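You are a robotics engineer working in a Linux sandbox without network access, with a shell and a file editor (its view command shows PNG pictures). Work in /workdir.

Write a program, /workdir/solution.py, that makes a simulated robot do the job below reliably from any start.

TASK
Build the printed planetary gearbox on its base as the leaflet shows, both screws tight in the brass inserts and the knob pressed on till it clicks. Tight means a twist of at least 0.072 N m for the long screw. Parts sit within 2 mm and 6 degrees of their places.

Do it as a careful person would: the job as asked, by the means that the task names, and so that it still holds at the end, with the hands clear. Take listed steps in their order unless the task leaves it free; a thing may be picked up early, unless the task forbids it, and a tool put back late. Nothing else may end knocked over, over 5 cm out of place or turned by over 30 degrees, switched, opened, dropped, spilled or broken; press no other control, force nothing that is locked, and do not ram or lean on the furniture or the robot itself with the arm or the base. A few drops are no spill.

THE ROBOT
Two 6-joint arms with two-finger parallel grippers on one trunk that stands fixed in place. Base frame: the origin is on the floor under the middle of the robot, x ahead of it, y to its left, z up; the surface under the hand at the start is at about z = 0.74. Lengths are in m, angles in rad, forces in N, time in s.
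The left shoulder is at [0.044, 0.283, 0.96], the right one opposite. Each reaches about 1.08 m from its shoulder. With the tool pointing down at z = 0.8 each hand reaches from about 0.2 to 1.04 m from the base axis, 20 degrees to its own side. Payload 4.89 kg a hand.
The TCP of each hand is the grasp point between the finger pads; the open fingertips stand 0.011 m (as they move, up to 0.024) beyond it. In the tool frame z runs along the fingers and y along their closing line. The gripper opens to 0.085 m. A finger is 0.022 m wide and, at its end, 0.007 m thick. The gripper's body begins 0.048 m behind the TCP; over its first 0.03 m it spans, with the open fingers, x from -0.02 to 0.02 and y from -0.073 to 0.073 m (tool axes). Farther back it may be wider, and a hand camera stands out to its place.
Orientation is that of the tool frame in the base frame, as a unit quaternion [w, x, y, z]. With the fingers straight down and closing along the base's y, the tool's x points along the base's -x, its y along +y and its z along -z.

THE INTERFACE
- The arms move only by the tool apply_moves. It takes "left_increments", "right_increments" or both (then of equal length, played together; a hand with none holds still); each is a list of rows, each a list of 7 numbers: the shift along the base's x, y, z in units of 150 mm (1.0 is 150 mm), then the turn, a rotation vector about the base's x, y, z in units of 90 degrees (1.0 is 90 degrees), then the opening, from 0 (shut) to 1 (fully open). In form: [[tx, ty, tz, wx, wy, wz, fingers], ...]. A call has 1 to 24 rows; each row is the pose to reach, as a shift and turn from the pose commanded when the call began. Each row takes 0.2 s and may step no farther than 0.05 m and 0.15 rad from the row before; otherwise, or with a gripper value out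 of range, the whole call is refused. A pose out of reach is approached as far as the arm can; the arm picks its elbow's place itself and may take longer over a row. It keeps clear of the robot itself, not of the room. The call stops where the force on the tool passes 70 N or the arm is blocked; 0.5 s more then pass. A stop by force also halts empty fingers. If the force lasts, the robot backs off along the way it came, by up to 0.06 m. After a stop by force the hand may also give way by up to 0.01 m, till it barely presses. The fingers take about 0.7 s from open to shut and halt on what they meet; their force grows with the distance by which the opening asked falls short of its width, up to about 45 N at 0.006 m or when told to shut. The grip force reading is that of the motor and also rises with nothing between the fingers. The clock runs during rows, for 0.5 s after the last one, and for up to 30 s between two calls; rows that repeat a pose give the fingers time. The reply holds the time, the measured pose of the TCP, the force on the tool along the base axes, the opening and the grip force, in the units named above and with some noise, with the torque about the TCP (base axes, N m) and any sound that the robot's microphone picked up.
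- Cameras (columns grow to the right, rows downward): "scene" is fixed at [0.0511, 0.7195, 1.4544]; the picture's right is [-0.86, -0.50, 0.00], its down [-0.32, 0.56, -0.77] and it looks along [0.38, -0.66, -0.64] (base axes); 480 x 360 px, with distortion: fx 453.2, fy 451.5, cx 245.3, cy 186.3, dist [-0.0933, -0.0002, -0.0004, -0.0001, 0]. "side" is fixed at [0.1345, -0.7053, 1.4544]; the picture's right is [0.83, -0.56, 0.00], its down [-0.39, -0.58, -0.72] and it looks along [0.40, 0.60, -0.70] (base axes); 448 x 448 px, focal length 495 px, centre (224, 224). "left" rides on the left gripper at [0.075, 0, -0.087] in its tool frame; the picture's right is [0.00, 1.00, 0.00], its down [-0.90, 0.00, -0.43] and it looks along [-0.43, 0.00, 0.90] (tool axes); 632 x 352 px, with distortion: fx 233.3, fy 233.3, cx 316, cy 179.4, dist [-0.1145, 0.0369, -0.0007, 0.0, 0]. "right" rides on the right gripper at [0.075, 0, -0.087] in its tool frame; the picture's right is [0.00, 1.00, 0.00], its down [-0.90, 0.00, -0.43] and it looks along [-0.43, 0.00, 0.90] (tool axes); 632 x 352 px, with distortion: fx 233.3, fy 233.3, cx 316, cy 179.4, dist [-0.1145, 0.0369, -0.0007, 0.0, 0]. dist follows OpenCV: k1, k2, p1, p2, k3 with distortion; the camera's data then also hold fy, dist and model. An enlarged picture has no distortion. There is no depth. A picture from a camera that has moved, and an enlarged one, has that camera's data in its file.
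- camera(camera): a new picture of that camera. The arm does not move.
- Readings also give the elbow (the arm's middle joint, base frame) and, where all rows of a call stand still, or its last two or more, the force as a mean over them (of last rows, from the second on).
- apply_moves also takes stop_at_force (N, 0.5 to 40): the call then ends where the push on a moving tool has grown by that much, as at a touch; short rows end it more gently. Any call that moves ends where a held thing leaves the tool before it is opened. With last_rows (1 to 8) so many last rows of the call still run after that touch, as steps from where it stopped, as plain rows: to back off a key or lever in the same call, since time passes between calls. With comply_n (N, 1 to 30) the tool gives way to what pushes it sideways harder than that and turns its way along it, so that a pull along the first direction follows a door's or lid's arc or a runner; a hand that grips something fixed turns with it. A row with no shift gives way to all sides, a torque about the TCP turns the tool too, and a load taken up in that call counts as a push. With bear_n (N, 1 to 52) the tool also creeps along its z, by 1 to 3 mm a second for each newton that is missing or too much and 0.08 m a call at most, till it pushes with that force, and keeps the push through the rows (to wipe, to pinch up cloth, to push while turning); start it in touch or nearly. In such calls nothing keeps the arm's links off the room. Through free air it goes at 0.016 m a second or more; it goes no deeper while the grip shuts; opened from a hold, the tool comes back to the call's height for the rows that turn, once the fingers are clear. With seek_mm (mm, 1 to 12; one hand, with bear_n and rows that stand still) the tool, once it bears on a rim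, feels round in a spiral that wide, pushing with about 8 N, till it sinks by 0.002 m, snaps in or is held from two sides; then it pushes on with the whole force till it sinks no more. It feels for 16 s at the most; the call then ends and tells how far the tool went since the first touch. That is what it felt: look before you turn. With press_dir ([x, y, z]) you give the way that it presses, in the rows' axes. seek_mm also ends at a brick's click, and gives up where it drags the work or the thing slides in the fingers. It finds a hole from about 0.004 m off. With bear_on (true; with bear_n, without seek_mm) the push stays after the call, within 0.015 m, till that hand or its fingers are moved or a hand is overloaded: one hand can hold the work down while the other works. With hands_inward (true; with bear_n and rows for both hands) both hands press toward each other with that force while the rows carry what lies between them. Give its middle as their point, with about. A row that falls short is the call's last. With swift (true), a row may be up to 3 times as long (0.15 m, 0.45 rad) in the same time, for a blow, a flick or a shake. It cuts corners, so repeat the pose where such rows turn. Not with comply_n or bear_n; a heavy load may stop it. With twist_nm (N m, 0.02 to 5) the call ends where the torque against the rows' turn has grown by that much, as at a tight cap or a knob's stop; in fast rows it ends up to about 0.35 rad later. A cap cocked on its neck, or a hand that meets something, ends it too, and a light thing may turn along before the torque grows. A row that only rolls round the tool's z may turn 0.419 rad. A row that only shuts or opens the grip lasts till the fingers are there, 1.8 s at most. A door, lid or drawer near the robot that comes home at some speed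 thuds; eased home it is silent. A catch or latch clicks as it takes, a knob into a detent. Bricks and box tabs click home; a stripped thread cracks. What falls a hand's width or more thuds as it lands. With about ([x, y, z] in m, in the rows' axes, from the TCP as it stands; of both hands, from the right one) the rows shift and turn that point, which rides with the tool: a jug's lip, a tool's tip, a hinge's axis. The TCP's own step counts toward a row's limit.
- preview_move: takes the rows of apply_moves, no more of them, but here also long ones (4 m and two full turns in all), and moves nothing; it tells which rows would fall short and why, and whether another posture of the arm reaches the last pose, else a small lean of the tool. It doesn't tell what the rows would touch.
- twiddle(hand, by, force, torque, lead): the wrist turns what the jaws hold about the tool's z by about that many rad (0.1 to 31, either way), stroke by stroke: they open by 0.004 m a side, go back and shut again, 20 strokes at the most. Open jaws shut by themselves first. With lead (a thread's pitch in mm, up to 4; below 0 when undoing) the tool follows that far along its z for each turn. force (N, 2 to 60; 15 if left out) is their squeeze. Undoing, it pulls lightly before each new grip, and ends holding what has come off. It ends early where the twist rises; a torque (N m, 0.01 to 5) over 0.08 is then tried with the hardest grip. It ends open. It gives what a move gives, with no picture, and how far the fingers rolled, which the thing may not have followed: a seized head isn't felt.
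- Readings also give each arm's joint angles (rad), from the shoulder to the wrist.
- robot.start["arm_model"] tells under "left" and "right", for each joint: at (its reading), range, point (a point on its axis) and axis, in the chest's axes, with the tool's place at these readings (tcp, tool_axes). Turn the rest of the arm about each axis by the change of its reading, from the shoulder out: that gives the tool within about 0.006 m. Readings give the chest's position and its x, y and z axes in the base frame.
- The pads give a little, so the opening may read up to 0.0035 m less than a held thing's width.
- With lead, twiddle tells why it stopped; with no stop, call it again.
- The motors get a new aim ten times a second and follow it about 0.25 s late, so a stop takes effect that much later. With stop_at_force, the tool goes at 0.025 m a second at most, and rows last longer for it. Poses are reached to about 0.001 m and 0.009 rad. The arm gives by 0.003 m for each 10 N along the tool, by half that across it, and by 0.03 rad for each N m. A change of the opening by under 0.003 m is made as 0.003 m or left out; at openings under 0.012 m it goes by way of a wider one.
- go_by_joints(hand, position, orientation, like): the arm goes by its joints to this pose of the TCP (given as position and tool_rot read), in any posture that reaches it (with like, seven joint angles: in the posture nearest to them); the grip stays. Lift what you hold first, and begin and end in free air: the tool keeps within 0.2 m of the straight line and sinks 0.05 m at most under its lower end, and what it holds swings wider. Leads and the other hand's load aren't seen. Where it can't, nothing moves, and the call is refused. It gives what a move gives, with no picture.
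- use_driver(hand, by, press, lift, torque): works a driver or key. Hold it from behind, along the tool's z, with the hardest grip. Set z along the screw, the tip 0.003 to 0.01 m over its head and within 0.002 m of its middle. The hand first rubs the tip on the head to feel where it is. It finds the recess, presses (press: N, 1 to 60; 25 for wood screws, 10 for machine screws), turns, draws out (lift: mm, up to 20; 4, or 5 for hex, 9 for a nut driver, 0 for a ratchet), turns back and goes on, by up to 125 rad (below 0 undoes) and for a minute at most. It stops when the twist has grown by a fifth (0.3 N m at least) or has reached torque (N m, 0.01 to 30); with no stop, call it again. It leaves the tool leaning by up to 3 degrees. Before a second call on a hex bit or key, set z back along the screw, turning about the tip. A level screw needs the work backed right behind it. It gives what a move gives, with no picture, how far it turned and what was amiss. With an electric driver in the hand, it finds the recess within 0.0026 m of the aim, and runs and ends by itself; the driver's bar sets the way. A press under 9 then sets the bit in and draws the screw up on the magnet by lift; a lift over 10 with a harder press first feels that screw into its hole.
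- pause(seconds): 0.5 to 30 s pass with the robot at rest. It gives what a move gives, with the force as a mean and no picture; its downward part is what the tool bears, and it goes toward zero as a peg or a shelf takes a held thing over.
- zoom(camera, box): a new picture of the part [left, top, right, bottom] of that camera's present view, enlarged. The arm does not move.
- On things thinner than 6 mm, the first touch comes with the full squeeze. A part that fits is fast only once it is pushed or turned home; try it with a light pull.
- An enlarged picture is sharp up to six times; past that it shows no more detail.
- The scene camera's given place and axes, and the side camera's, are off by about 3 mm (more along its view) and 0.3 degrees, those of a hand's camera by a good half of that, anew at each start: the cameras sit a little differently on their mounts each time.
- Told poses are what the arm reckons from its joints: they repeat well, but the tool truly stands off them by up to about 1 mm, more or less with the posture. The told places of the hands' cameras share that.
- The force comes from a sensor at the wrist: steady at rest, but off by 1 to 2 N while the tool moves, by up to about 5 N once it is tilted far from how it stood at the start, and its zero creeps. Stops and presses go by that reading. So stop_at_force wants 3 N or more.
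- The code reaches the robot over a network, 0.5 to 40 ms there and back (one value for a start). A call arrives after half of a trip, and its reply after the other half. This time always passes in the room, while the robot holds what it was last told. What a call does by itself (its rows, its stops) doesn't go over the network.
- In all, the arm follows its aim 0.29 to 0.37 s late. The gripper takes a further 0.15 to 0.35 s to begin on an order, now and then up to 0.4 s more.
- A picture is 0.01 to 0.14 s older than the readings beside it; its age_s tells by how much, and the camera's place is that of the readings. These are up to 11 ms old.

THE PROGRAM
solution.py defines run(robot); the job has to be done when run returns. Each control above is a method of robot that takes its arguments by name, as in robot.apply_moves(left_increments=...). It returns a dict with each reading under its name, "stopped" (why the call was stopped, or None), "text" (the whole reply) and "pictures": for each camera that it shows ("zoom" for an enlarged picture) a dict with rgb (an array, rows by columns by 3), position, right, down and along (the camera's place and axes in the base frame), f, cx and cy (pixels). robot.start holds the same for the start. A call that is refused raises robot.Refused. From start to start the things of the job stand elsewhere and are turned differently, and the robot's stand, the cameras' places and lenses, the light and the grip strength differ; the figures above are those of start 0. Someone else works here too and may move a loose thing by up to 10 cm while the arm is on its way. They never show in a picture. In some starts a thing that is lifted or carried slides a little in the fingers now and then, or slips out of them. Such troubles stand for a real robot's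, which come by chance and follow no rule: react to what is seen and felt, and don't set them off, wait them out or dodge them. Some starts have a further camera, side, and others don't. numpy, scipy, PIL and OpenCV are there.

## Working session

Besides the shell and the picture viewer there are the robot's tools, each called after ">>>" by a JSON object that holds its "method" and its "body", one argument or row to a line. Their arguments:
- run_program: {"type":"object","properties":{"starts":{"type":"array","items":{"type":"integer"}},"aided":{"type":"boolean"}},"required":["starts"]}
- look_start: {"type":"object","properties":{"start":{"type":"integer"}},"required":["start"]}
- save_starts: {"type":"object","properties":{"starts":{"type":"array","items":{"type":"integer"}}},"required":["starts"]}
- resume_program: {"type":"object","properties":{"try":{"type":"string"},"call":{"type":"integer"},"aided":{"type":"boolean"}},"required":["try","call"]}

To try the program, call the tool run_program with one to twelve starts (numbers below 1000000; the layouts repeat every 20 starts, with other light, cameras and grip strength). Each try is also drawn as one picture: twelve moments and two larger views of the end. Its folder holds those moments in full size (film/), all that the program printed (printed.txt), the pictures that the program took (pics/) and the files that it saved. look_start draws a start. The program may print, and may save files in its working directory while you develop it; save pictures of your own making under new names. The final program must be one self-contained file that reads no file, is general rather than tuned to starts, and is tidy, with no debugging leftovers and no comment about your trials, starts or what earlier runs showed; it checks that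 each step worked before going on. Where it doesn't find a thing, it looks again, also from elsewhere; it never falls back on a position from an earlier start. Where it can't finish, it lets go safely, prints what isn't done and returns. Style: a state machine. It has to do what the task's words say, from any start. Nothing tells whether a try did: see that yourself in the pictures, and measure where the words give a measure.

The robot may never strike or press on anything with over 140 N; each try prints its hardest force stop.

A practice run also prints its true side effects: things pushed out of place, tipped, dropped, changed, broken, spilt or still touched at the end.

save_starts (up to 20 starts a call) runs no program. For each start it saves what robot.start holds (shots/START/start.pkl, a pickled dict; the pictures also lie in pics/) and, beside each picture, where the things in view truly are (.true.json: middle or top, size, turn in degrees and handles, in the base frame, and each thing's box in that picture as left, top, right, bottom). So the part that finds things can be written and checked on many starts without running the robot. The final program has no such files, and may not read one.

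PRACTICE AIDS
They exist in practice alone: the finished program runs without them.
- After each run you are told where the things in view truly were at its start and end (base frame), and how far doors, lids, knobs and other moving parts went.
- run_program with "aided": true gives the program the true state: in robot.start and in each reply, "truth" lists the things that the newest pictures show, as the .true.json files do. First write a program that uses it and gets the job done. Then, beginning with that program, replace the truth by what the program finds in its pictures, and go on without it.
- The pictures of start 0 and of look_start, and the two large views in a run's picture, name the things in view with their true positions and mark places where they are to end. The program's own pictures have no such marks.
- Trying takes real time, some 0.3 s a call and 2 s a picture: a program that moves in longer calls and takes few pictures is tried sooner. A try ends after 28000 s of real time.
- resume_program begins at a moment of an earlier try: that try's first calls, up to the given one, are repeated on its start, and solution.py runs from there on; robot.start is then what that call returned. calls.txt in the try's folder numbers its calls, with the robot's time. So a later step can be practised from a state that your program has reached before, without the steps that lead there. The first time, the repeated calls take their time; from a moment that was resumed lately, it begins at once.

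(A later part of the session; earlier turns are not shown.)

```bash
cd /workdir; wc -l src/*.py; cat src/a_head.py src/b_shape.py src/c_kinds.py
```

```text
   88 src/a_head.py
  103 src/b_shape.py
  101 src/c_kinds.py
  242 src/d_view.py
  120 src/e_survey.py
  185 src/f_hand.py
   83 src/g_room.py
   40 src/h_steps.py
  231 src/i_bench.py
  496 src/j_build.py
 1689 total
"""Builds the printed planetary gearbox on its base, in the order of the leaflet.

Things are found by their colours in a survey of the table and then measured by fitting
their edges in enlarged pictures. A state machine takes each part through
FIND, PICK, CARRY, FIT and CHECK, and goes back to an earlier state where one fails.
"""
import itertools

import cv2
import numpy as np
from scipy.optimize import least_squares
from scipy.spatial.transform import Rotation

MM = 0.001
TABLE = 0.74
UP = np.array([0.0, 0.0, 1.0])


# ---------------------------------------------------------------- poses

def turn(vector):
    return Rotation.from_rotvec(vector).as_matrix()


def turn_vector(matrix):
    return Rotation.from_matrix(matrix[:3, :3]).as_rotvec()


def pose(position=(0, 0, 0), rotation=np.eye(3)):
    matrix = np.eye(4)
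    matrix[:3, :3], matrix[:3, 3] = rotation, position
    return matrix


def spin(angle):
    return pose(rotation=turn(UP * angle))


def lean(angle):
    return pose(rotation=turn([0, angle, 0]))


def shift(x=0.0, y=0.0, z=0.0):
    return pose((x, y, z))


def inverse(matrix):
    return np.linalg.inv(matrix)


def carry(matrix, points):
    return np.asarray(points) @ matrix[:3, :3].T + matrix[:3, 3]


def unit(vectors):
    return vectors / (np.linalg.norm(vectors, axis=-1, keepdims=True) + 1e-12)


def wrap(angle, period=2 * np.pi):
    return (angle + period / 2) % period - period / 2


def swing(axis):
    """The shortest turn that takes the vertical to this axis, as a rotation vector."""
    side = np.cross(UP, axis)
    if np.linalg.norm(side) < 1e-9:
        side = np.array([1e-9, 0, 0])
    return unit(side) * np.arccos(np.clip(axis[2], -1, 1))


def tilt_of(matrix):
    return np.arccos(np.clip(matrix[2, 2], -1, 1))


def yaw_of(matrix):
    level = turn(-swing(matrix[:3, 2])) @ matrix[:3, :3]
    return np.arctan2(level[1, 0], level[0, 0])


def upright(matrix):
    return pose(matrix[:3, 3]) @ spin(yaw_of(matrix))


def apart(a, b):
    """The level distance between two poses."""
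    return np.linalg.norm(a[:2, 3] - b[:2, 3])


# ---------------------------------------------------------------- shapes

# How the inside of an edge differs from its outside, as weights on red, green and blue.
ANY = (0, 0, 0)
DARKER = (-0.33, -0.33, -0.33)
LIGHTER = (0.33, 0.33, 0.33)
YELLOWER = (0.6, 0.2, -0.8)
REDDER = (0.7, -0.7, 0)
BLUER = (-0.7, 0, 0.7)


class Shape:
    """The edges that a thing shows and the solids that it fills. Sizes are given in mm."""

    def __init__(self):
        self.lines = np.zeros((0, 12))  # point, tangent, outward direction, look
        self.sides = []                 # cylinders whose outline depends on the view
        self.solids = []                # middle, half sizes, whether round

    def _add(self, points, tangents, outward, look):
        rows = np.hstack(np.broadcast_arrays(points * MM, tangents, outward, np.array(look, float)))
        self.lines = np.vstack([self.lines, rows])
        return self

    def rim(self, radius, z, look=ANY, at=((0, 0),)):
        count = int(np.clip(4 * radius + 6, 12, 56))
        angle = (np.arange(count) + 0.5) * 2 * np.pi / count
        out = np.column_stack([np.cos(angle), np.sin(angle), 0 * angle])
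        for x, y in at:
            self._add(out * radius + (x, y, z), np.cross(UP, out), out, look)
        return self

    def outline(self, half_x, half_y, z, look=ANY, at=(0, 0)):
        half = np.array([half_x, half_y, 0])
        for out in np.array([[1.0, 0, 0], [-1, 0, 0], [0, 1, 0], [0, -1, 0]]):
            along = np.cross(UP, out)
            length = abs(along @ half) - min(4, min(half_x, half_y) / 3)
            steps = np.linspace(-length, length, int(np.clip(length / 2, 4, 14)))[:, None]
            self._add(out * half + along * steps + (*at, z), along, out, look)
        return self

    def cylinder(self, radius, low, high, look=None, at=((0, 0),)):
        for x, y in at:
            middle = np.array([x, y, (low + high) / 2]) * MM
            half = np.array([radius, radius, (high - low) / 2]) * MM
            self.solids.append((middle, half, True))
            if look is not None:
                self.sides.append((middle, half, look))
        return self

    def box(self, half_x, half_y, low, high, at=(0, 0)):
        self.solids.append((np.array([*at, (low + high) / 2]) * MM,
                            np.array([half_x, half_y, (high - low) / 2]) * MM, False))
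        return self

    def plus(self, other, offset):
        """This shape joined with another one that is shifted by the offset (m)."""
        both = Shape()
        both.lines = np.vstack([self.lines, other.lines + np.r_[offset, np.zeros(9)]])
        both.sides = self.sides + [(middle + offset, *rest) for middle, *rest in other.sides]
        both.solids = self.solids + [(middle + offset, *rest) for middle, *rest in other.solids]
        return both

    def edges(self, eye):
        """The edge rows that can be seen from a point given in the shape's frame."""
        rows = [self.lines]
        for middle, half, look in self.sides:
            sight = (eye - middle) * (1, 1, 0)
            if np.linalg.norm(sight) < half[0] + 0.15 * abs(eye[2] - middle[2]):
                continue
            steps = np.linspace(-1, 1, int(np.clip(half[2] / MM, 3, 20))) * (half[2] - 1.2 * MM)
            angle = np.arccos(half[0] / np.linalg.norm(sight))
            for side in (-angle, angle):
                out = turn(UP * side) @ unit(sight)
                points = middle + out * half[0] + steps[:, None] * UP
                rows.append(np.hstack(np.broadcast_arrays(points, UP, out, np.array(look, float))))
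        rows = np.vstack(rows)
        return rows[~self.hides(rows[:, :3], eye)]

    def hides(self, points, eye, grow=-0.2 * MM):
        hidden = np.zeros(len(points), bool)
        ray = eye - points + 1e-12
        for middle, half, is_round in self.solids:
            start, half = points - middle, half + grow
            ends = np.sort([(-half - start) / ray, (half - start) / ray], axis=0)
            if is_round:
                a, b = (ray[:, :2] ** 2).sum(1), (ray[:, :2] * start[:, :2]).sum(1)
                square = b * b - a * ((start[:, :2] ** 2).sum(1) - half[0] ** 2)
                root = np.sqrt(np.maximum(square, 0))
                ends[:, :, 0] = ends[:, :, 1] = (-b - root) / a, (-b + root) / a
            hidden |= np.maximum(ends[0].max(1), 0) < np.minimum(ends[1].min(1), 1)
        return hidden

    def hulls(self):
        """Points that span each solid."""
        angle = np.arange(12) * np.pi / 6
        disc = np.column_stack([np.cos(angle), np.sin(angle)])
        square = np.array([[1, 1], [1, -1], [-1, -1], [-1, 1]])
        return [middle + half * np.array([(x, y, z) for z in (-1, 1)
                                          for x, y in (disc if is_round else square)])
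                for middle, half, is_round in self.solids]


# ---------------------------------------------------------------- the things of the kit

PINS = [(15 * np.cos(a), 15 * np.sin(a)) for a in np.arange(3) * 2 * np.pi / 3]
INSERTS = [(-22.5, 22.5), (22.5, -22.5)]
DOWEL_HOLES = [(22.5, 22.5), (-22.5, -22.5)]
CORNERS = INSERTS + DOWEL_HOLES
RACK_SLOTS = [-52.5, -17.5, 17.5, 52.5]
BOARD_PEGS = [(x, y) for x in (-20, 22, 64) for y in (-28, 28)]


class Kind:
    """A sort of thing. Its frame has the origin at its lower end and z up, as it is built in. Sizes in mm.

    mark: height and rings (colour, inner and outer radius, weight) by which it is spotted
    period: the turn after which it looks the same, 0 if it is round
    width, middle: size and height of the section that is gripped; tips: where the fingertips reach to
    rests: tilt (degrees) and height of the ground under it, for the ways in which it is laid out
    falls: tilts at which it may lie after a fall
    sure: the share of its edges that must agree with a picture
    teeth: the height of a gear's upper face
    """

    def __init__(self, name, shape, mark=None, period=0.0, width=0.0, middle=0.0, tips=0.0,
                 rests=((0, 0),), falls=(), either_way=False, sure=0.5, teeth=0.0):
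        self.name, self.shape, self.mark, self.period = name, shape, mark, period
        self.width, self.middle, self.tips = width * MM, UP * middle * MM, tips * MM
        self.rests, self.falls, self.either_way, self.sure, self.teeth = rests, falls, either_way, sure, teeth
        self.hull = np.vstack(shape.hulls())
        self.height = self.hull[:, 2].max()
        self.size = np.ptp(self.hull, axis=0).max()
        self.stands = self.height < 0.05


def carrier(stem, low):
    shape = Shape().cylinder(stem, 0, low).cylinder(20, low + 0.65, low + 7.35, ANY)
    shape.rim(20, low + 7.35).rim(20, low + 0.65).cylinder(2.45, low + 8, low + 17.7, ANY, PINS)
    return shape.rim(1.55, low + 19, ANY, PINS).rim(2.45, low + 17.7, ANY, PINS)


def square(high):
    shape = Shape().box(29.05, 29.05, 0, high).outline(29.05, 29.05, high).outline(29.05, 29.05, 0)
    return shape.rim(2.72, high, DARKER, CORNERS).rim(2.72, 0, DARKER, CORNERS)


BASE = Kind("base", Shape().box(60, 45, 0, 10).box(29, 29, 10, 30).outline(59.5, 44.5, 9.5)
            .rim(3.2, 10, DARKER, [(x, y) for x in (-50, 50) for y in (-35, 35)])
            .outline(29.05, 29.05, 30).rim(11.12, 30, DARKER).rim(4.5, 30, YELLOWER, INSERTS)
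            .rim(2.26, 30, DARKER, INSERTS).rim(2.6, 30, DARKER, DOWEL_HOLES),
            (30, [("grey", 13, 26, 0.6), ("table", 30, 42, -1), ("light", 13, 20, 0.6), ("light", 0, 9, -0.6)]),
            np.pi, sure=0.3)
BEARING = Kind("bearing", Shape().cylinder(11, 0, 7, ANY).rim(3.97, 7).rim(5.97, 7, LIGHTER).rim(9.38, 7, DARKER)
               .rim(11, 7).rim(11, 0).rim(3.97, 0).rim(5.97, 0, LIGHTER).rim(9.38, 0, DARKER),
               (20, [("dim", 6.5, 9, 1), ("dim", 12, 16, -1), ("dim", 3.5, 5.5, -0.3)]),
               width=22, middle=5, tips=1.8, rests=[(0, 13), (0, 0), (0, 6)], falls=(18, 35, 65, 90),
               either_way=True)
OUTPUT_CARRIER = Kind("output carrier", carrier(3.95, 16), (22, [("red", 0, 14, 1)]), 2 * np.pi / 3,
                      width=40, middle=20, tips=15.5, rests=[(0, 0), (45, 0)], falls=(25, 90, 120, 180), sure=0.4)
MIDDLE_CARRIER = Kind("middle carrier", carrier(8.6, 13), (20, [("teal", 0, 14, 1)]), 2 * np.pi / 3,
                      width=40, middle=17, tips=14.5, rests=[(0, 0), (49, 0)], falls=(25, 90, 120, 180), sure=0.4)
PLANET = Kind("planet", Shape().cylinder(6, 0, 12).cylinder(8.5, 2, 10, YELLOWER).rim(2.59, 12, DARKER)
              .rim(6.03, 12, LIGHTER).rim(2.59, 0, DARKER).rim(6.03, 0, LIGHTER),
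              (13, [("yellow", 3, 7, 1), ("yellow", 12, 16, -1)]),
              width=17, middle=7, tips=3, rests=[(0, 0), (0, 6)], falls=(15, 30, 50, 70, 90),
              either_way=True, teeth=12)
RING = Kind("ring", square(24).rim(23.9, 24, DARKER).rim(23.9, 0, DARKER),
            (24, [("orange", 25, 29, 1), ("orange", 38, 44, -1)]), np.pi / 2,
            width=58, middle=15, tips=8, falls=(12, 30, 90), either_way=True)
SUN = Kind("sun gear", Shape().cylinder(8.6, 0, 10).cylinder(3.95, 13, 40.7, ANY).rim(2.8, 42)
           .rim(3.95, 40.7).rim(5.9, 11.6),
           (11, [("pale", 0, 7, 1), ("table", 13, 18, 0.7), ("all", 13, 18, -0.7)]),
           width=8, middle=30, tips=20, falls=(25, 70, 85, 98), sure=0.35, teeth=12)
COVER = Kind("cover", square(8).rim(11.16, 8, DARKER).rim(4.4, 4).rim(4.4, 0),
             (18, [("grey", 12, 26, 1), ("table", 38, 44, 0.3), ("all", 38, 44, -0.3)]), np.pi / 2,
             width=58, middle=4, tips=0.8, rests=[(0, 10), (0, 0)], falls=(12, 28, 180))
KNOB = Kind("knob", Shape().cylinder(9, 0, 11).cylinder(17, 11.1, 21.05, DARKER).rim(17, 21.05, DARKER)
            .rim(17, 11.1, DARKER),
            (20, [("black", 0, 14, 1), ("black", 21, 26, -1)]),
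            width=34, middle=16, tips=10.5, falls=(25, 54, 90, 180), sure=0.35)
DOWEL = Kind("dowel", Shape().cylinder(2.5, 3, 75, ANY).rim(1.4, 78).rim(2.5, 75).rim(1.4, 0),
             width=5, middle=65, tips=52, falls=(72, 81, 90), either_way=True, sure=0.3)
SCREW = Kind("screw", Shape().cylinder(2.5, 1, 61, ANY).cylinder(4.5, 61, 64, ANY).rim(4.5, 64)
             .rim(4.5, 61).rim(3.6, 65).rim(1.7, 0),
             width=9, middle=62.5, tips=58, falls=(70, 79, 88, 97, 106), sure=0.3)
DRIVER = Kind("driver", Shape().box(21, 21, 112, 222).box(16, 16, 222, 226).cylinder(14, 90, 112)
              .cylinder(3.0, 9, 90, ANY).rim(3.0, 9).outline(20.5, 20.5, 222, BLUER)
              .outline(5.1, 1.15, 226, LIGHTER).outline(1.15, 5.1, 226, LIGHTER),
              (226, [("blue", 7, 18, 1), ("blue", 0, 2, -0.5)]), np.pi / 2,
              width=42, middle=200, tips=180, rests=[(0, 9)], falls=(80, 90), sure=0.3)
BLOCK = Kind("block", Shape().box(52.5, 35, 0, 70).outline(52.5, 35, 70, REDDER).rim(5, 70, DARKER),
             period=np.pi, sure=0.3)
RACK = Kind("rack", Shape().box(67.5, 12, 0, 36).outline(67.5, 12.1, 36, LIGHTER)
            .box(27, 22, 0, 22, (-40.4, -50)).outline(27, 22, 22, LIGHTER, (-40.4, -50))
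            .rim(4, 22, DARKER, [(-40.4, -50)]).box(50, 23, 0, 12, (38, -50))
            .rim(9.05, 12, DARKER, [(12.5, -50), (62.5, -50)]).box(79, 45, 0, 6, (9, -30)),
            (22, [("light", 0, 3, -0.6), ("light", 6, 10, 0.6), ("wood", 7, 18, 0.6), ("all", 7, 18, -0.6)],
             (-40.4, -50)), 2 * np.pi)
BOARD = Kind("board", Shape().box(85, 50, 0, 6).outline(85, 50, 6, REDDER)
             .cylinder(2.5, 6, 14, at=BOARD_PEGS).cylinder(8, 6, 13, at=[(-62, -28), (-62, 28)])
             .cylinder(3.5, 13, 18, at=[(-62, -28), (-62, 28)]), period=2 * np.pi, sure=0.3)
```

```bash
cd /workdir; cat src/d_view.py src/e_survey.py
```

```text
# ---------------------------------------------------------------- measuring in pictures

WOBBLE = 0.15 * MM


def sample(image, pixels):
    """The image at these places, NaN outside it."""
    flat = pixels.reshape(-1, 2).astype(np.float32)
    padded = np.vstack([flat, np.zeros((-len(flat) % 512, 2), np.float32)]).reshape(-1, 512, 2)
    values = cv2.remap(image, padded, None, cv2.INTER_LINEAR, borderValue=(np.nan,) * 4)
    return values.reshape(-1, *image.shape[2:])[:len(flat)].reshape(pixels.shape[:-1] + image.shape[2:])


def contrast(inside, outside, look, level):
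    difference = (inside - outside) / (level[..., None] + 15)
    plain = np.sqrt((difference ** 2).mean(-1))
    return np.nan_to_num(np.where(look.any(-1), (difference * look).sum(-1), plain))


def camera_pose(picture):
    axes = np.column_stack([picture["right"], picture["down"], picture["along"]])
    return pose(picture["position"], Rotation.from_matrix(axes).as_matrix())


class View:
    """An enlarged picture with the place of its camera and the blinds: shapes that block the sight."""

    def __init__(self, picture, mount, blinds=()):
        self.told = camera_pose(picture)
        self.told_focal = picture["f"]
        self.centre = np.array([picture["cx"], picture["cy"]]) - 0.5
        self.rgb = np.asarray(picture["rgb"])
        self.blinds = list(blinds)
        self.softened = {}
        self.correct(mount)

    def correct(self, mount):
        """Applies the camera's true seat on the hand: shift, turn and change of focal length."""
        self.camera = self.told @ pose(mount[:3], turn(mount[3:6]))
        self.eye = self.camera[:3, 3]
        self.focal = self.told_focal * (1 + mount[6])

    def image(self, blur=0.8):
        blur = max(round(blur * 2) / 2, 0.8)
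        if blur not in self.softened:
            self.softened = {blur: cv2.GaussianBlur(self.rgb.astype(np.float32), (0, 0), blur)}
        return self.softened[blur]

    def edginess(self):
        tones = np.log(self.image() + 12)
        slopes = [cv2.Sobel(tones, -1, *order, scale=0.25) for order in ((1, 0), (0, 1))]
        return np.hypot(*slopes).max(-1)

    def project(self, points):
        local = (points - self.eye) @ self.camera[:3, :3]
        return local[..., :2] / np.maximum(local[..., 2:], 0.01) * self.focal + self.centre

    def scale(self, point):
        """Pixels to the metre at a point."""
        return self.focal / max((point - self.eye) @ self.camera[:3, 2], 0.01)

    def shows(self, points, margin=3):
        pixels = self.project(points)
        inside = ((pixels > margin) & (pixels < np.array(self.rgb.shape[1::-1]) - margin)).all(-1)
        for shape, place in self.blinds:
            back = inverse(place)
            inside &= ~shape.hides(carry(back, points), carry(back, self.eye))
        return inside

    def edges(self, shape, place):
        """The shape's edges in sight: own points, outward directions in the picture, looks."""
        rows = shape.edges(carry(inverse(place), self.eye))
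        rows = rows[self.shows(carry(place, rows[:, :3]))]
        pixels, along, out = (self.project(carry(place, rows[:, :3] + 1e-4 * step))
                              for step in (0, rows[:, 3:6], rows[:, 6:9]))
        normals = unit(along - pixels)[:, ::-1] * (1, -1)
        normals *= np.sign(((out - pixels) * normals).sum(1) + 1e-12)[:, None]
        return rows[:, :3], normals, rows[:, 9:]

    def match(self, shape, place, reach, wobble=0):
        """Looks for each edge within reach (pixels): own points, normals, pixels, weights."""
        points, normals, looks = self.edges(shape, place)
        if len(points) == 0:
            return points, normals, normals, np.zeros(0)
        pixels = self.project(carry(place, points)) + wobble
        steps = np.arange(-np.ceil(reach) - 1.5, np.ceil(reach) + 1.6, 0.5)
        profile = sample(self.image(), pixels[:, None] + normals[:, None] * steps[:, None])
        level = np.nan_to_num(profile).mean((1, 2))[:, None]
        strength = contrast(profile[:, :-4], profile[:, 4:], looks[:, None], level)
        before, peak, after, steps = strength[:, :-2], strength[:, 1:-1], strength[:, 2:], steps[3:-3]
        merit = np.sqrt(np.maximum(peak, 0)) * ((peak >= before) & (peak > after))
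        merit *= np.exp(-(steps / reach) ** 2 / 2)
        best = np.arange(len(points)), merit.argmax(1)
        before, peak, after = before[best], peak[best], after[best]
        offset = steps[best[1]] + (before - after) / np.minimum(4 * (before - 2 * peak + after), -1e-6)
        weights = np.clip((peak - 0.025) / 0.05, 0, 1) * (merit[best] > 0)
        return points, normals, pixels + normals * np.clip(offset, -reach, reach)[:, None], weights


def scan(shape, views, places, offsets, step):
    """How well the edges show for each of the places, shifted by each of the offsets."""
    scores = np.full((len(views), len(places), len(offsets)), np.nan)
    for i, view in enumerate(views):
        gap = max(0.7 * step * view.scale(places[0][:3, 3]), 1.0)
        image = view.image(0.6 * gap)
        for j, place in enumerate(places):
            points, normals, looks = view.edges(shape, place)
            if len(points) < 12:
                continue
            pixels = view.project(carry(place, points) + offsets[:, None])
            inside, outside = sample(image, pixels - gap * normals), sample(image, pixels + gap * normals)
            strength = contrast(inside, outside, looks, (inside + outside).mean(-1) / 2)
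            scores[i, j] = np.tanh(strength / 0.2).mean(1)
    return np.nansum(scores, 0) / np.maximum(np.isfinite(scores).sum(0), 1)


def grid(reach, step):
    line = np.arange(-round(reach / step), round(reach / step) + 1) * step
    return np.array([(x, y, 0) for x in line for y in line if np.hypot(x, y) <= reach + step / 2])


def best_of(shape, views, places, offsets, step, count=1):
    """The best shift for each of the best places."""
    scores = scan(shape, views, places, offsets, step)
    return [pose(offsets[scores[j].argmax()]) @ places[j] for j in np.argsort(-scores.max(1))[:count]]


def fit(shape, views, place, doubt, reach=1.5 * MM, pivot=(0, 0, 0)):
    """Moves the shape onto its edges. Returns its pose and the share of edges that agree.

    doubt says how far (three shifts of the pivot, three turns) it may lie from the given pose.
    Each picture may be shifted a little too, as the camera's place is not told exactly.
    """
    prior, scales = place, np.array([view.scale(place[:3, 3]) for view in views])
    stiffness = 1 / np.r_[np.maximum(doubt, 1e-7), np.repeat(WOBBLE * scales, 2)] ** 2
    wobbles = np.zeros((len(views), 2))
    for fraction in (1, 0.6, 0.35, 0.2, 0.1, 0):
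        reaches = np.maximum(fraction * reach * scales, 1.8)
        matches = [view.match(shape, place, r, wobble) for view, r, wobble in zip(views, reaches, wobbles)]
        for _ in range(4):
            centre, agree = carry(place, pivot), []
            away = np.r_[centre - carry(prior, pivot), turn_vector(place @ inverse(prior)), wobbles.ravel()]
            normal, pull = np.diag(stiffness), stiffness * away
            for i, (view, (points, normals, pixels, weights)) in enumerate(zip(views, matches)):
                world = carry(place, points)
                seen = view.project(world)
                errors = ((seen + wobbles[i] - pixels) * normals).sum(1)
                slopes = np.column_stack([((view.project(world + axis) - seen) * normals).sum(1) / 1e-5
                                          for axis in np.eye(3) * 1e-5])
                slopes = np.hstack([slopes, np.cross(world - centre, slopes), np.kron(np.eye(len(views))[i], normals)])
                agree.append(weights * (np.abs(errors) < np.clip(0.15 * MM * scales[i], 0.6, 1.5)))
                weights = weights / (1 + (errors / (0.3 * reaches[i])) ** 2) ** 2
                normal += slopes.T @ (slopes * weights[:, None])
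                pull = pull + slopes.T @ (errors * weights)
            change = -np.linalg.solve(normal, pull)
            place = pose(centre + change[:3], turn(change[3:6])) @ pose(-centre) @ place
            wobbles += change[6:].reshape(-1, 2)
    agree = np.concatenate(agree)
    return place, agree.sum() / max(len(agree), 20)


def doubts(level=0.0, height=0.0, tilt=0.0, yaw=0.0):
    return np.array([level * MM, level * MM, height * MM, tilt, tilt, yaw])


def locate(kind, views, place, doubt, reach=6 * MM, shape=None):
    """Searches around a pose, then fits. Returns the pose and the share of edges that agree."""
    shape = shape or kind.shape
    span = min(kind.period / 2, 2 * doubt[5])
    places = [place @ spin(angle) for angle in np.linspace(-span, span, 1 + 2 * int(span / 0.07))]
    step = max(reach / 8, 0.6 * MM)
    starts = [place] + best_of(shape, views, places, grid(reach, step), step, 2)
    return max((fit(shape, views, start, doubt, 1.5 * step, pivot=kind.middle) for start in starts),
               key=lambda result: result[1])


def rest_poses(kind, tilt, ground, point, pivot):
    """The poses in which a thing may lie, tilted so (degrees) on a ground (mm), with its pivot over a point."""
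    step = np.clip(6 * MM / kind.size, 0.06, 0.35)
    headings = np.arange(0, 2 * np.pi, step) if tilt % 180 else [0]
    spins = np.arange(0, kind.period - 1e-6, 0.5 if tilt % 180 else min(step, 0.15)) if kind.period else [0]
    if tilt == 90 and kind.period == np.pi / 2:
        spins = [0]
    places = [shift(*point[:2]) @ spin(heading) @ lean(np.radians(tilt)) @ spin(angle) @ pose(-pivot)
              for heading in headings for angle in spins]
    return [shift(z=TABLE + ground * MM - carry(place, kind.hull)[:, 2].min()) @ place for place in places]


def rummage(kind, views, point, grounds):
    """Finds a thing that lies near a point in whatever way. Returns its pose and the share of edges that agree."""
    centre, starts = UP * kind.height / 2, []
    reach = np.clip(0.35 * kind.size, 12 * MM, 22 * MM)
    for tilt, ground in {*kind.rests, *itertools.product((0, *kind.falls), grounds)}:
        places = rest_poses(kind, tilt, ground, point, centre)
        starts += best_of(kind.shape, views, places, grid(reach, reach / 7), reach / 7, 2)
    starts = [best_of(kind.shape, views, [start], grid(5 * MM, MM), MM)[0] for start in starts]
    scores = scan(kind.shape, views, starts, np.zeros((1, 3)), MM)[:, 0]
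    fits = [fit(kind.shape, views, starts[i], doubts(5, 5, 0.2, 0.2), 3 * MM, centre) for i in np.argsort(-scores)[:8]]
    place = max(fits, key=lambda result: result[1])[0]
    return fit(kind.shape, views, place, doubts(5, 5, 0.2, 0.2), 1.5 * MM, centre)


def to_tooth(kind, views, place):
    """A gear's pose, turned so that its x axis runs through a tooth."""
    angle = np.radians(np.arange(0, 360, 0.5))
    ridges = []
    for view, (radius, drop) in itertools.product(views, ((6.5, 0), (7, 0.05), (7.5, 0.2), (8, 0.5))):
        circle = np.column_stack([radius * np.cos(angle), radius * np.sin(angle), 0 * angle + kind.teeth - drop])
        points = carry(place, circle * MM)
        light = np.log(sample(view.image(), view.project(points))[:, :2].mean(1) + 8)
        light[~view.shows(points)] = np.nan
        ridge = np.tanh((light - np.maximum(np.roll(light, 9), np.roll(light, -9))) / 0.2)
        ridges.append(np.maximum(np.nan_to_num(ridge), 0).reshape(12, 60))
    ridge = np.vstack(ridges).mean(0)
    phase = np.angle((np.maximum(ridge - ridge.mean(), 0) * np.exp(12j * angle[:60])).sum()) / 12
    return place @ spin(phase)


def calibrate(views, shape, place):
    """Finds the camera's true seat on the hand from views of the gearbox. Returns it with the gearbox's pose."""
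    spread = np.r_[np.repeat([1.5, 2, 3, 10, 50], [3, 3, 1, 2, 1]) * MM, np.full(3 * len(views), WOBBLE)]

    def unpack(values):
        for view in views:
            view.correct(values[:7])
        return shift(*values[7:9]) @ place @ spin(values[9])

    def errors(values):
        base, rows = unpack(values), [0.5 * values / spread]
        for view, wobble, (points, normals, pixels, weights) in zip(views, values[10:].reshape(-1, 3), matches):
            rows.append(((view.project(carry(base, points) + wobble) - pixels) * normals).sum(1) * weights)
        return np.concatenate(rows)

    values = np.zeros(len(spread))
    for _ in range(2):
        base = unpack(values)
        matches = [view.match(shape, locate(BASE, [view], base, doubts(5, 5, 0.01, 0.03), shape=shape)[0], 1.8)
                   for view in views]
        values = least_squares(errors, values, loss="soft_l1", f_scale=0.5, x_scale=1e-3).x
    return values[:7], unpack(values)


# ---------------------------------------------------------------- finding things on the table

# Ranges of brightness, red against green and blue against green, as logarithms against the table's.
COLOURS = {
    "table": ((-1.2, 0.7), (-0.10, 0.09), (-0.12, 0.09)),
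    "yellow": ((-0.8, 1), (0.1, 0.5), (-2, -0.42)),
    "wood": ((-0.3, 1.2), (0.15, 0.6), (-0.6, -0.05)),
    "orange": ((-1, 1), (0.5, 1.2), (-1.2, -0.2)),
    "red": ((-1.5, 1), (0.5, 2), (-0.18, 0.35)),
    "teal": ((-1.2, 1), (-1.2, -0.17), (0, 0.35)),
    "blue": ((-1.2, 1), (-1.2, -0.05), (0.45, 2)),
    "grey": ((-0.7, 0.6), (0.03, 0.33), (0.06, 0.35)),
    "pale": ((-0.4, 1.5), (0.06, 0.3), (0, 0.3)),
    "dim": ((-4, -0.15), (-0.1, 0.45), (-0.15, 0.5)),
    "black": ((-4, -0.6), (-0.15, 0.45), (-0.05, 0.5)),
}
AREA = np.array([[0.10, -0.70], [0.90, 0.65]])


def area_points(cell, height):
    x, y = np.meshgrid(*(np.arange(low, high, cell) for low, high in AREA.T), indexing="ij")
    return np.dstack([x, y, np.full_like(x, height)])


def ring_kernel(inner, outer, cell):
    line = np.arange(-int(outer / cell), int(outer / cell) + 1) * cell
    radius = np.hypot(*np.meshgrid(line, line))
    kernel = ((radius >= inner) & (radius <= outer)).astype(np.float32)
    return kernel / kernel.sum()


class Survey:
    """A set of pictures of the table from above."""

    CELL = 1.5 * MM

    def __init__(self, views):
        self.views = views
        bare = area_points(0.01, TABLE)[15:45, 40:100]
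        pixels = np.vstack([sample(view.image(), view.project(bare)).reshape(-1, 3) for view in views])
        table = np.nanmedian(pixels, axis=0)
        self.colours = []
        for view in views:
            red, green, blue = np.log((view.image() + 4) / (table + 4)).transpose(2, 0, 1)
            tones = np.dstack([(red + green + blue) / 3, red - green, blue - green])
            masks = {name: cv2.inRange(tones, *np.array(ranges, float).T) > 0
                     for name, ranges in COLOURS.items()}
            self.colours.append(dict(masks, light=tones[..., 0].copy(), all=np.ones(red.shape, bool)))

    def colour(self, index, name, pixels):
        return sample(self.colours[index][name].astype(np.float32), pixels)

    def nearest(self, point, count=3):
        views = [view for view in self.views if view.shows(point[None], 12)[0]]
        return sorted(views, key=lambda view: np.linalg.norm(view.eye - point))[:count]

    def peaks(self, maps, points, count, least, spacing):
        """The strongest places of maps over the table, one map for each picture. Two must show a place."""
        strength = np.sort(maps, axis=0)[-2:].mean(0)
        peaks, least = [], max(least, 0.3 * strength.max())
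        while len(peaks) < count and strength.max() > least:
            row, column = np.unravel_index(strength.argmax(), strength.shape)
            peaks.append((points[row, column], strength.max()))
            cv2.circle(strength, (int(column), int(row)), int(spacing / self.CELL), 0, -1)
        return peaks

    def spots(self, kind, count):
        """The places that look most like the kind's mark."""
        height, rings = kind.mark[:2]
        points = area_points(self.CELL, TABLE + height * MM)
        marks = []
        for index, view in enumerate(self.views):
            pixels, mark = view.project(points), 0
            for name, inner, outer, weight in rings:
                seen = self.colour(index, name, pixels)
                kernel = ring_kernel(inner * MM, outer * MM, self.CELL)
                mark = mark + weight * cv2.filter2D(np.nan_to_num(seen), -1, kernel)
            marks.append(np.where(np.isnan(seen), 0, mark))
        return self.peaks(marks, points, count, 0.12, max(12 * MM, kind.width / 2))

    def changes(self, earlier, kind, known, count):
        """The places that show edges which the earlier survey lacks, away from the places known to differ."""
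        points = area_points(self.CELL, TABLE + 6 * MM)
        maps = []
        for views in zip(self.views, earlier.views):
            new, old = (sample(view.edginess(), view.project(points)) for view in views)
            gain = np.nan_to_num(new - 1.3 * cv2.dilate(np.nan_to_num(old, nan=9), np.ones((3, 3))))
            gain = np.clip(gain, 0, 0.25) * ~known(points)
            maps.append(cv2.GaussianBlur(gain, (0, 0), max(kind.size / 4, 6 * MM) / self.CELL))
        return self.peaks(maps, points, count, 0.002, max(15 * MM, kind.size / 2))

    def measure(self, kind, poses, reach=4.5 * MM):
        """The pose near one of these that suits the pictures best, and the share of edges that agree."""
        views = self.nearest(carry(poses[0], UP * kind.height))
        if not views:
            return poses[0], 0.0
        doubt = doubts(5, 2, 0.2 if tilt_of(poses[0]) > 0.1 else 0, 0.2 if kind.period else 0)
        starts = best_of(kind.shape, views, poses, grid(reach, 1.5 * MM), 1.5 * MM, 2)
        return max((fit(kind.shape, views, start, doubt, 2.5 * MM, pivot=kind.middle) for start in starts),
                   key=lambda result: result[1])

    def find(self, kind, count=1):
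        """The likeliest poses of things of a kind as they are laid out, the best first."""
        pivot = np.r_[kind.mark[2], 0] * MM if len(kind.mark) > 2 else kind.middle
        found = []
        for spot, mark in self.spots(kind, count + (11 if kind is BASE else 4)):
            best, merit = None, -1.0
            for tilt, ground in kind.rests:
                if not (tilt and merit > 0.45):
                    place, share = self.measure(kind, rest_poses(kind, tilt, ground, spot, pivot))
                    if share > merit:
                        best, merit = place, share
            found.append((best, merit + 0.4 * min(mark, 1)))
        kept = []
        for place, merit in sorted(found, key=lambda result: -result[1]):
            if merit > 0.25 and all(apart(place, other) > 12 * MM for other in kept):
                kept.append(place)
        return kept[:count]
```

```bash
cd /workdir; cat src/f_hand.py src/g_room.py
```

```text
# ---------------------------------------------------------------- the hands

DOWN = pose(rotation=np.diag([-1.0, 1.0, -1.0]))
FULL_WIDTH = 0.085
GIVE = 0.3 * MM   # for each newton along the tool


class Trouble(Exception):
    """Something did not go as planned."""


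def tip_length(width):
    """How far the fingertips stand beyond the TCP at this opening."""
    return np.sqrt(0.0575 ** 2 - (width / 2 - 0.0055) ** 2) - 0.033


def pointing_down(position, yaw=0.0):
    return pose(position) @ spin(yaw) @ DOWN


def finger_shape(width):
    """The fingers as they block the camera's sight, in the tool's frame."""
    half, tip = width / 2 / MM, tip_length(width) / MM
    shape = Shape()
    for side in (-1, 1):
        shape.box(11.5, 4.2, tip - 38, tip + 0.5, (0, side * (half + 3.5)))
        shape.box(9, 4, tip - 38, tip - 5, (0, side * (half + 10)))
        shape.box(18, 16, tip - 70, tip - 37, (0, side * (half + 14)))
    return shape


def hand_points(width):
    """Points on the hand's surface in the tool's frame, each with the relative margin it needs."""
    half, tip = width / 2, tip_length(width)
    rows = [(x, half + y, tip, 1) for x in np.linspace(-0.011, 0.011, 6) for y in (0, 0.0035, 0.007)]
    rows += [(x, half + 0.013, tip - 0.006, 1) for x in np.linspace(-0.008, 0.008, 5)]
    rows += [(x, half + y, tip - 0.02, 1) for x in (-0.011, 0, 0.011) for y in (0, 0.007, 0.014)]
    rows += [(x, half + y, tip - 0.04, 1.5) for x in (-0.016, 0, 0.016) for y in (0, 0.012, 0.025)]
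    rows += [(x, y, -0.048, 2) for x in (-0.02, 0, 0.02) for y in (0.01, 0.035)]
    rows += [(x, 0.07, -0.07 + 0.45 * width, 2) for x in (-0.013, 0.013)]
    rows += [(x, y, -0.074, 2) for x in (-0.062, -0.04, 0.065, 0.085) for y in (0.005, 0.023)]
    rows += [(0.102, y, -0.088, 2) for y in (0.005, 0.023)]
    rows += [(0.04 * np.cos(a), 0.04 * np.sin(a), z, 2) for a in (0.3, 1.1, 2.0, 2.8) for z in (-0.095, -0.19)]
    rows = np.array(rows)
    return np.vstack([rows, rows * (1, -1, 1, 1)])


class Hand:
    """One arm with its gripper and its camera."""

    def __init__(self, robot, name):
        self.robot, self.name = robot, name
        self.side = 1 if name == "left" else -1
        self.load = self.grasp = None   # the thing that is held, and its pose in the tool's frame
        self.heard = ""
        self.read(robot.start)
        self.aim, self.opening = self.tool, FULL_WIDTH
        self.shoulder = np.add(robot.start["chest position"], robot.start["arm_model"][name]["point"][0])
        self.lens = robot.start["pictures"][name]
        self.seat = inverse(self.tool) @ camera_pose(self.lens)
        self.mount = np.zeros(7)

    @property
    def held(self):
        return self.tool @ self.grasp

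    def read(self, reply):
        w, x, y, z = reply[self.name + "_tool_rot"]
        self.tool = pose(reply[self.name + "_position"], Rotation.from_quat([x, y, z, w]).as_matrix())
        self.width = reply[self.name + "_width"]
        self.force = np.array(reply.get(self.name + "_mean force", reply[self.name + "_force"]))
        self.heard += str(reply.get("heard") or "")
        if self.load and (self.width < self.opening + 1.5 * MM or "held thing" in (reply.get("stopped") or "")):
            self.load.place, self.load.lost = self.held, True
            self.load = self.grasp = None
            self.aim = self.tool
            raise Trouble("it slipped out of the fingers")

    def heading(self, tool):
        """The tool's yaw, counted so that it runs through the wrist's range without a jump."""
        middle = -0.5 * self.side
        return middle + wrap(yaw_of(tool @ DOWN) - middle)

    def wrist(self, tool):
        """For a tool pose: the arm's pan, the direction across its plane and its first wrist joint."""
        centre = carry(tool, -0.242 * UP)
        x, y, _ = centre - self.shoulder
        pan = np.arctan2(y, x) + self.side * np.arcsin(min(0.134 / np.hypot(x, y), 1))
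        across = np.array([-np.sin(pan), np.cos(pan), 0])
        return pan, across, centre - 0.1 * unit(np.cross(tool[:3, 2], across))

    def reaches(self, tool):
        """Whether the arm gets to a pose, clear of the trunk and of the other arm in its parking place."""
        _, across, joint = self.wrist(tool)
        out, up = (joint - self.shoulder) @ np.cross(across, UP), joint[2] - self.shoulder[2]
        roll = np.arccos(np.clip(-tool[:3, 0] @ unit(np.cross(tool[:3, 2], across)), -1, 1))
        x, y, _ = carry(tool, [(0, 0, 0), (0, 0, -0.242)]).T
        return (0.155 < np.hypot(out, up) < 0.805 and out > 0.06 and abs(tool[:3, 2] @ across) < 0.85 and roll < 2.7
                and x.min() > 0.19 and (-self.side * y < 0.21 + np.maximum(x - 0.3, 0)).all())

    def body(self, tool, width):
        """Points on the hand and on the wrist's housings for a tool pose, with their relative margins."""
        rows = hand_points(width)
        _, across, joint = self.wrist(tool)
        housing = [(*(joint + self.side * s * across + r * np.cross(across, UP) - 0.043 * UP), 2)
                   for s in np.linspace(-0.03, 0.17, 7) for r in (-0.025, 0.025)]
        return np.vstack([np.column_stack([carry(tool, rows[:, :3]), rows[:, 3]]), housing])

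    def line(self, start, goal, step=0.04):
        """Poses from one tool pose to another, at most a step apart."""
        yaws = np.array([self.heading(start), self.heading(goal)])
        leans = np.array([swing(-start[:3, 2]), swing(-goal[:3, 2])])
        places = np.array([start[:3, 3], goal[:3, 3]])
        angle = abs(yaws[1] - yaws[0]) + np.linalg.norm(leans[1] - leans[0])
        count = max(1, int(np.ceil(max(np.linalg.norm(places[1] - places[0]) / step, angle / 0.135))))
        return [pose(mix @ places, turn(mix @ leans)) @ spin(mix @ yaws) @ DOWN
                for mix in np.linspace((1, 0), (0, 1), count + 1)[1:]]

    def play(self, poses, **options):
        """Moves the tool through the poses. Returns whether it got through without a stop."""
        for first in range(0, len(poses), 24):
            batch = poses[first:first + 24]
            rows = [[*((p[:3, 3] - self.aim[:3, 3]) / 0.15), *(turn_vector(p @ inverse(self.aim)) / (np.pi / 2)),
                     self.opening / FULL_WIDTH] for p in batch]
            reply = self.robot.apply_moves(**{self.name + "_increments": np.array(rows).tolist()}, **options)
            self.read(reply)
            self.aim = batch[-1]
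            if reply["stopped"]:
                self.aim = min(batch, key=lambda p: np.linalg.norm(p - self.tool))
                self.aim = shift(z=(self.tool - self.aim)[2, 3]) @ self.aim
                return False
        return True

    def go(self, *goals, step=0.04, **options):
        """Moves along straight lines through the goals and comes to rest. Returns whether it got there."""
        poses = [self.aim]
        for goal in goals:
            poses += self.line(poses[-1], goal, step)
        arrived = self.play(poses[1:] + poses[-1:] * 2, **options)
        error = self.tool - self.aim
        if np.linalg.norm(self.force) < 2.5 and (np.linalg.norm(error[:3, 3]) > 1.5 * MM
                                                 or np.linalg.norm(error[:3, :3]) > 0.025):
            self.aim = self.tool
        return arrived and np.linalg.norm(error[:3, 3]) < 12 * MM

    def rise(self, height, step=0.02):
        return self.go(shift(z=height) @ self.aim, step=step)

    def bear(self, force, rows=8, **options):
        """Lets the tool creep down until it pushes with the force."""
        self.play([self.aim] * rows, bear_n=force, press_dir=[0, 0, -1], **options)
        self.aim = shift(z=-GIVE * max(self.force[2], 0)) @ self.tool

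    def set_fingers(self, width):
        self.opening = min(width, FULL_WIDTH)
        self.play([self.aim] * 3)

    def settle(self, goal, point, tolerance, tries=6):
        """Nudges the tool until a point of its frame stands, seen from above, where the goal has it."""
        wanted = carry(goal, point)
        for attempt in range(tries):
            error = wanted - carry(self.tool, point)
            if np.hypot(*error[:2]) < tolerance * (1 + attempt / 6) or error[2] < -1.8 * MM:
                return
            aim = pose(0.7 * error) @ self.aim
            self.play([shift(z=2 * MM) @ aim, aim, aim, aim])

    def look(self, point, span, blinds=()):
        """An enlarged picture around a point that is about the span high there."""
        lens, (rows, columns) = self.lens, self.lens["rgb"].shape[:2]
        x, y, depth = carry(inverse(self.tool @ self.seat), point)
        square = (x * x + y * y) / depth ** 2
        focal = lens["f"] * (1 + np.dot(lens.get("dist", (0, 0))[:2], (square, square ** 2)))
        zoom = np.clip(rows * depth / (span * lens["f"]), 1.3, 6)
        half = np.array([columns, rows]) / zoom / 2
        middle = np.clip(np.array([x, y]) / depth * focal + (lens["cx"], lens["cy"]), half, (columns, rows) - half)
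        picture = self.robot.zoom(camera=self.name, box=[*(middle - half).tolist(), *(middle + half).tolist()])
        blinds = [(finger_shape(self.width), self.tool), *blinds]
        return View(picture["pictures"]["zoom"], self.mount, blinds)

    def look_past(self, point, span):
        """An enlarged picture of something beyond the thing that is held."""
        return self.look(point, span, [(self.load.kind.shape, self.held)] if self.load else [])


# ---------------------------------------------------------------- keeping clear

class Thing:
    def __init__(self, kind, place):
        self.kind, self.place = kind, place
        self.lost = False

    @property
    def middle(self):
        return carry(self.place, self.kind.middle)

    @property
    def centre(self):
        return carry(self.place, UP * self.kind.height / 2)

    @property
    def top(self):
        return carry(self.place, UP * self.kind.height)

    @property
    def blind(self):
        return self.kind.shape, self.place


class Room:
    """Heights over the table: of the known things, and a cautious guess for whatever else is seen."""

    CELL = 1 * MM
    RADII = np.repeat([0, 1, 2, 3, 4.5, 6, 8, 10], 10) * MM
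    STENCIL = RADII[:, None] * np.array([(np.cos(a), np.sin(a)) for a in np.arange(80) * 0.64])

    def __init__(self, survey, things):
        points = area_points(self.CELL, TABLE)
        bare = np.zeros(points.shape[:2], np.uint8)
        for index, view in enumerate(survey.views):
            bare |= np.nan_to_num(survey.colour(index, "table", view.project(points))) > 0.5
        bare = cv2.morphologyEx(bare, cv2.MORPH_OPEN, np.ones((5, 5)))
        _, labels, stats, _ = cv2.connectedComponentsWithStats(bare)
        self.bare = (labels == 1 + stats[1:, cv2.CC_STAT_AREA].argmax()).astype(np.uint8)
        top = np.vstack(cv2.findContours(self.bare, cv2.RETR_EXTERNAL, cv2.CHAIN_APPROX_SIMPLE)[0])[:, 0]
        table = np.zeros_like(bare)
        cv2.fillConvexPoly(table, cv2.convexHull(np.vstack([top, top + (0, len(bare))]).astype(np.int32)), 1)
        self.other = np.zeros(bare.shape, np.float32)
        known = cv2.dilate(self.heights(things), np.ones((13, 13))) > 0
        inside = cv2.distanceTransform(table & (1 - bare) & ~known, cv2.DIST_L2, 3) * self.CELL
        self.other = np.where(inside > 2 * MM, TABLE + np.minimum(3 * inside, 0.26), 0).astype(np.float32)

    def heights(self, things, known_only=False):
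        heights = self.other * (not known_only)
        for thing in things:
            for hull in thing.kind.shape.hulls():
                points = carry(thing.place, hull)
                cells = np.round((points[:, :2] - AREA[0]) / self.CELL).astype(np.int32)
                low = np.maximum(cells.min(0), 0)
                patch = heights[low[0]:max(cells[:, 0].max() + 1, 0), low[1]:max(cells[:, 1].max() + 1, 0)]
                if patch.size:
                    solid = np.zeros(patch.shape, np.float32)
                    cv2.fillConvexPoly(solid, cv2.convexHull((cells - low)[:, ::-1].copy()), points[:, 2].max())
                    np.maximum(patch, solid, out=patch)
        return heights

    def cells(self, points):
        cells = np.round((points[..., :2] - AREA[0]) / self.CELL).astype(int)
        return tuple(np.moveaxis(np.clip(cells, 0, np.array(self.other.shape) - 1), -1, 0))

    def free_spot(self, heights, near):
        """A point on the bare table, far from everything on it and close to the given one."""
        points = area_points(self.CELL, TABLE)
        room = cv2.distanceTransform(self.bare & (heights < TABLE), cv2.DIST_L2, 3) * self.CELL
        merit = np.minimum(room, 0.07) - 0.1 * np.linalg.norm(points[..., :2] - near, axis=-1)
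        return points[np.unravel_index(merit.argmax(), merit.shape)]

    def clearance(self, heights, rows):
        """How far (to 12 mm) the points could shift sideways without touching; below 0 if they touch."""
        margin = rows[:, 3:]
        spots = rows[:, None, :2] + self.STENCIL * margin[..., None]
        ground = np.maximum(heights[self.cells(spots)], TABLE)
        hits = ground > rows[:, 2:3] - (margin - 1) * 6 * MM
        if hits[:, 0].any():
            return -hits[:, 0].sum() * MM
        return self.RADII[hits.any(0)].min() if hits.any() else 12 * MM
```

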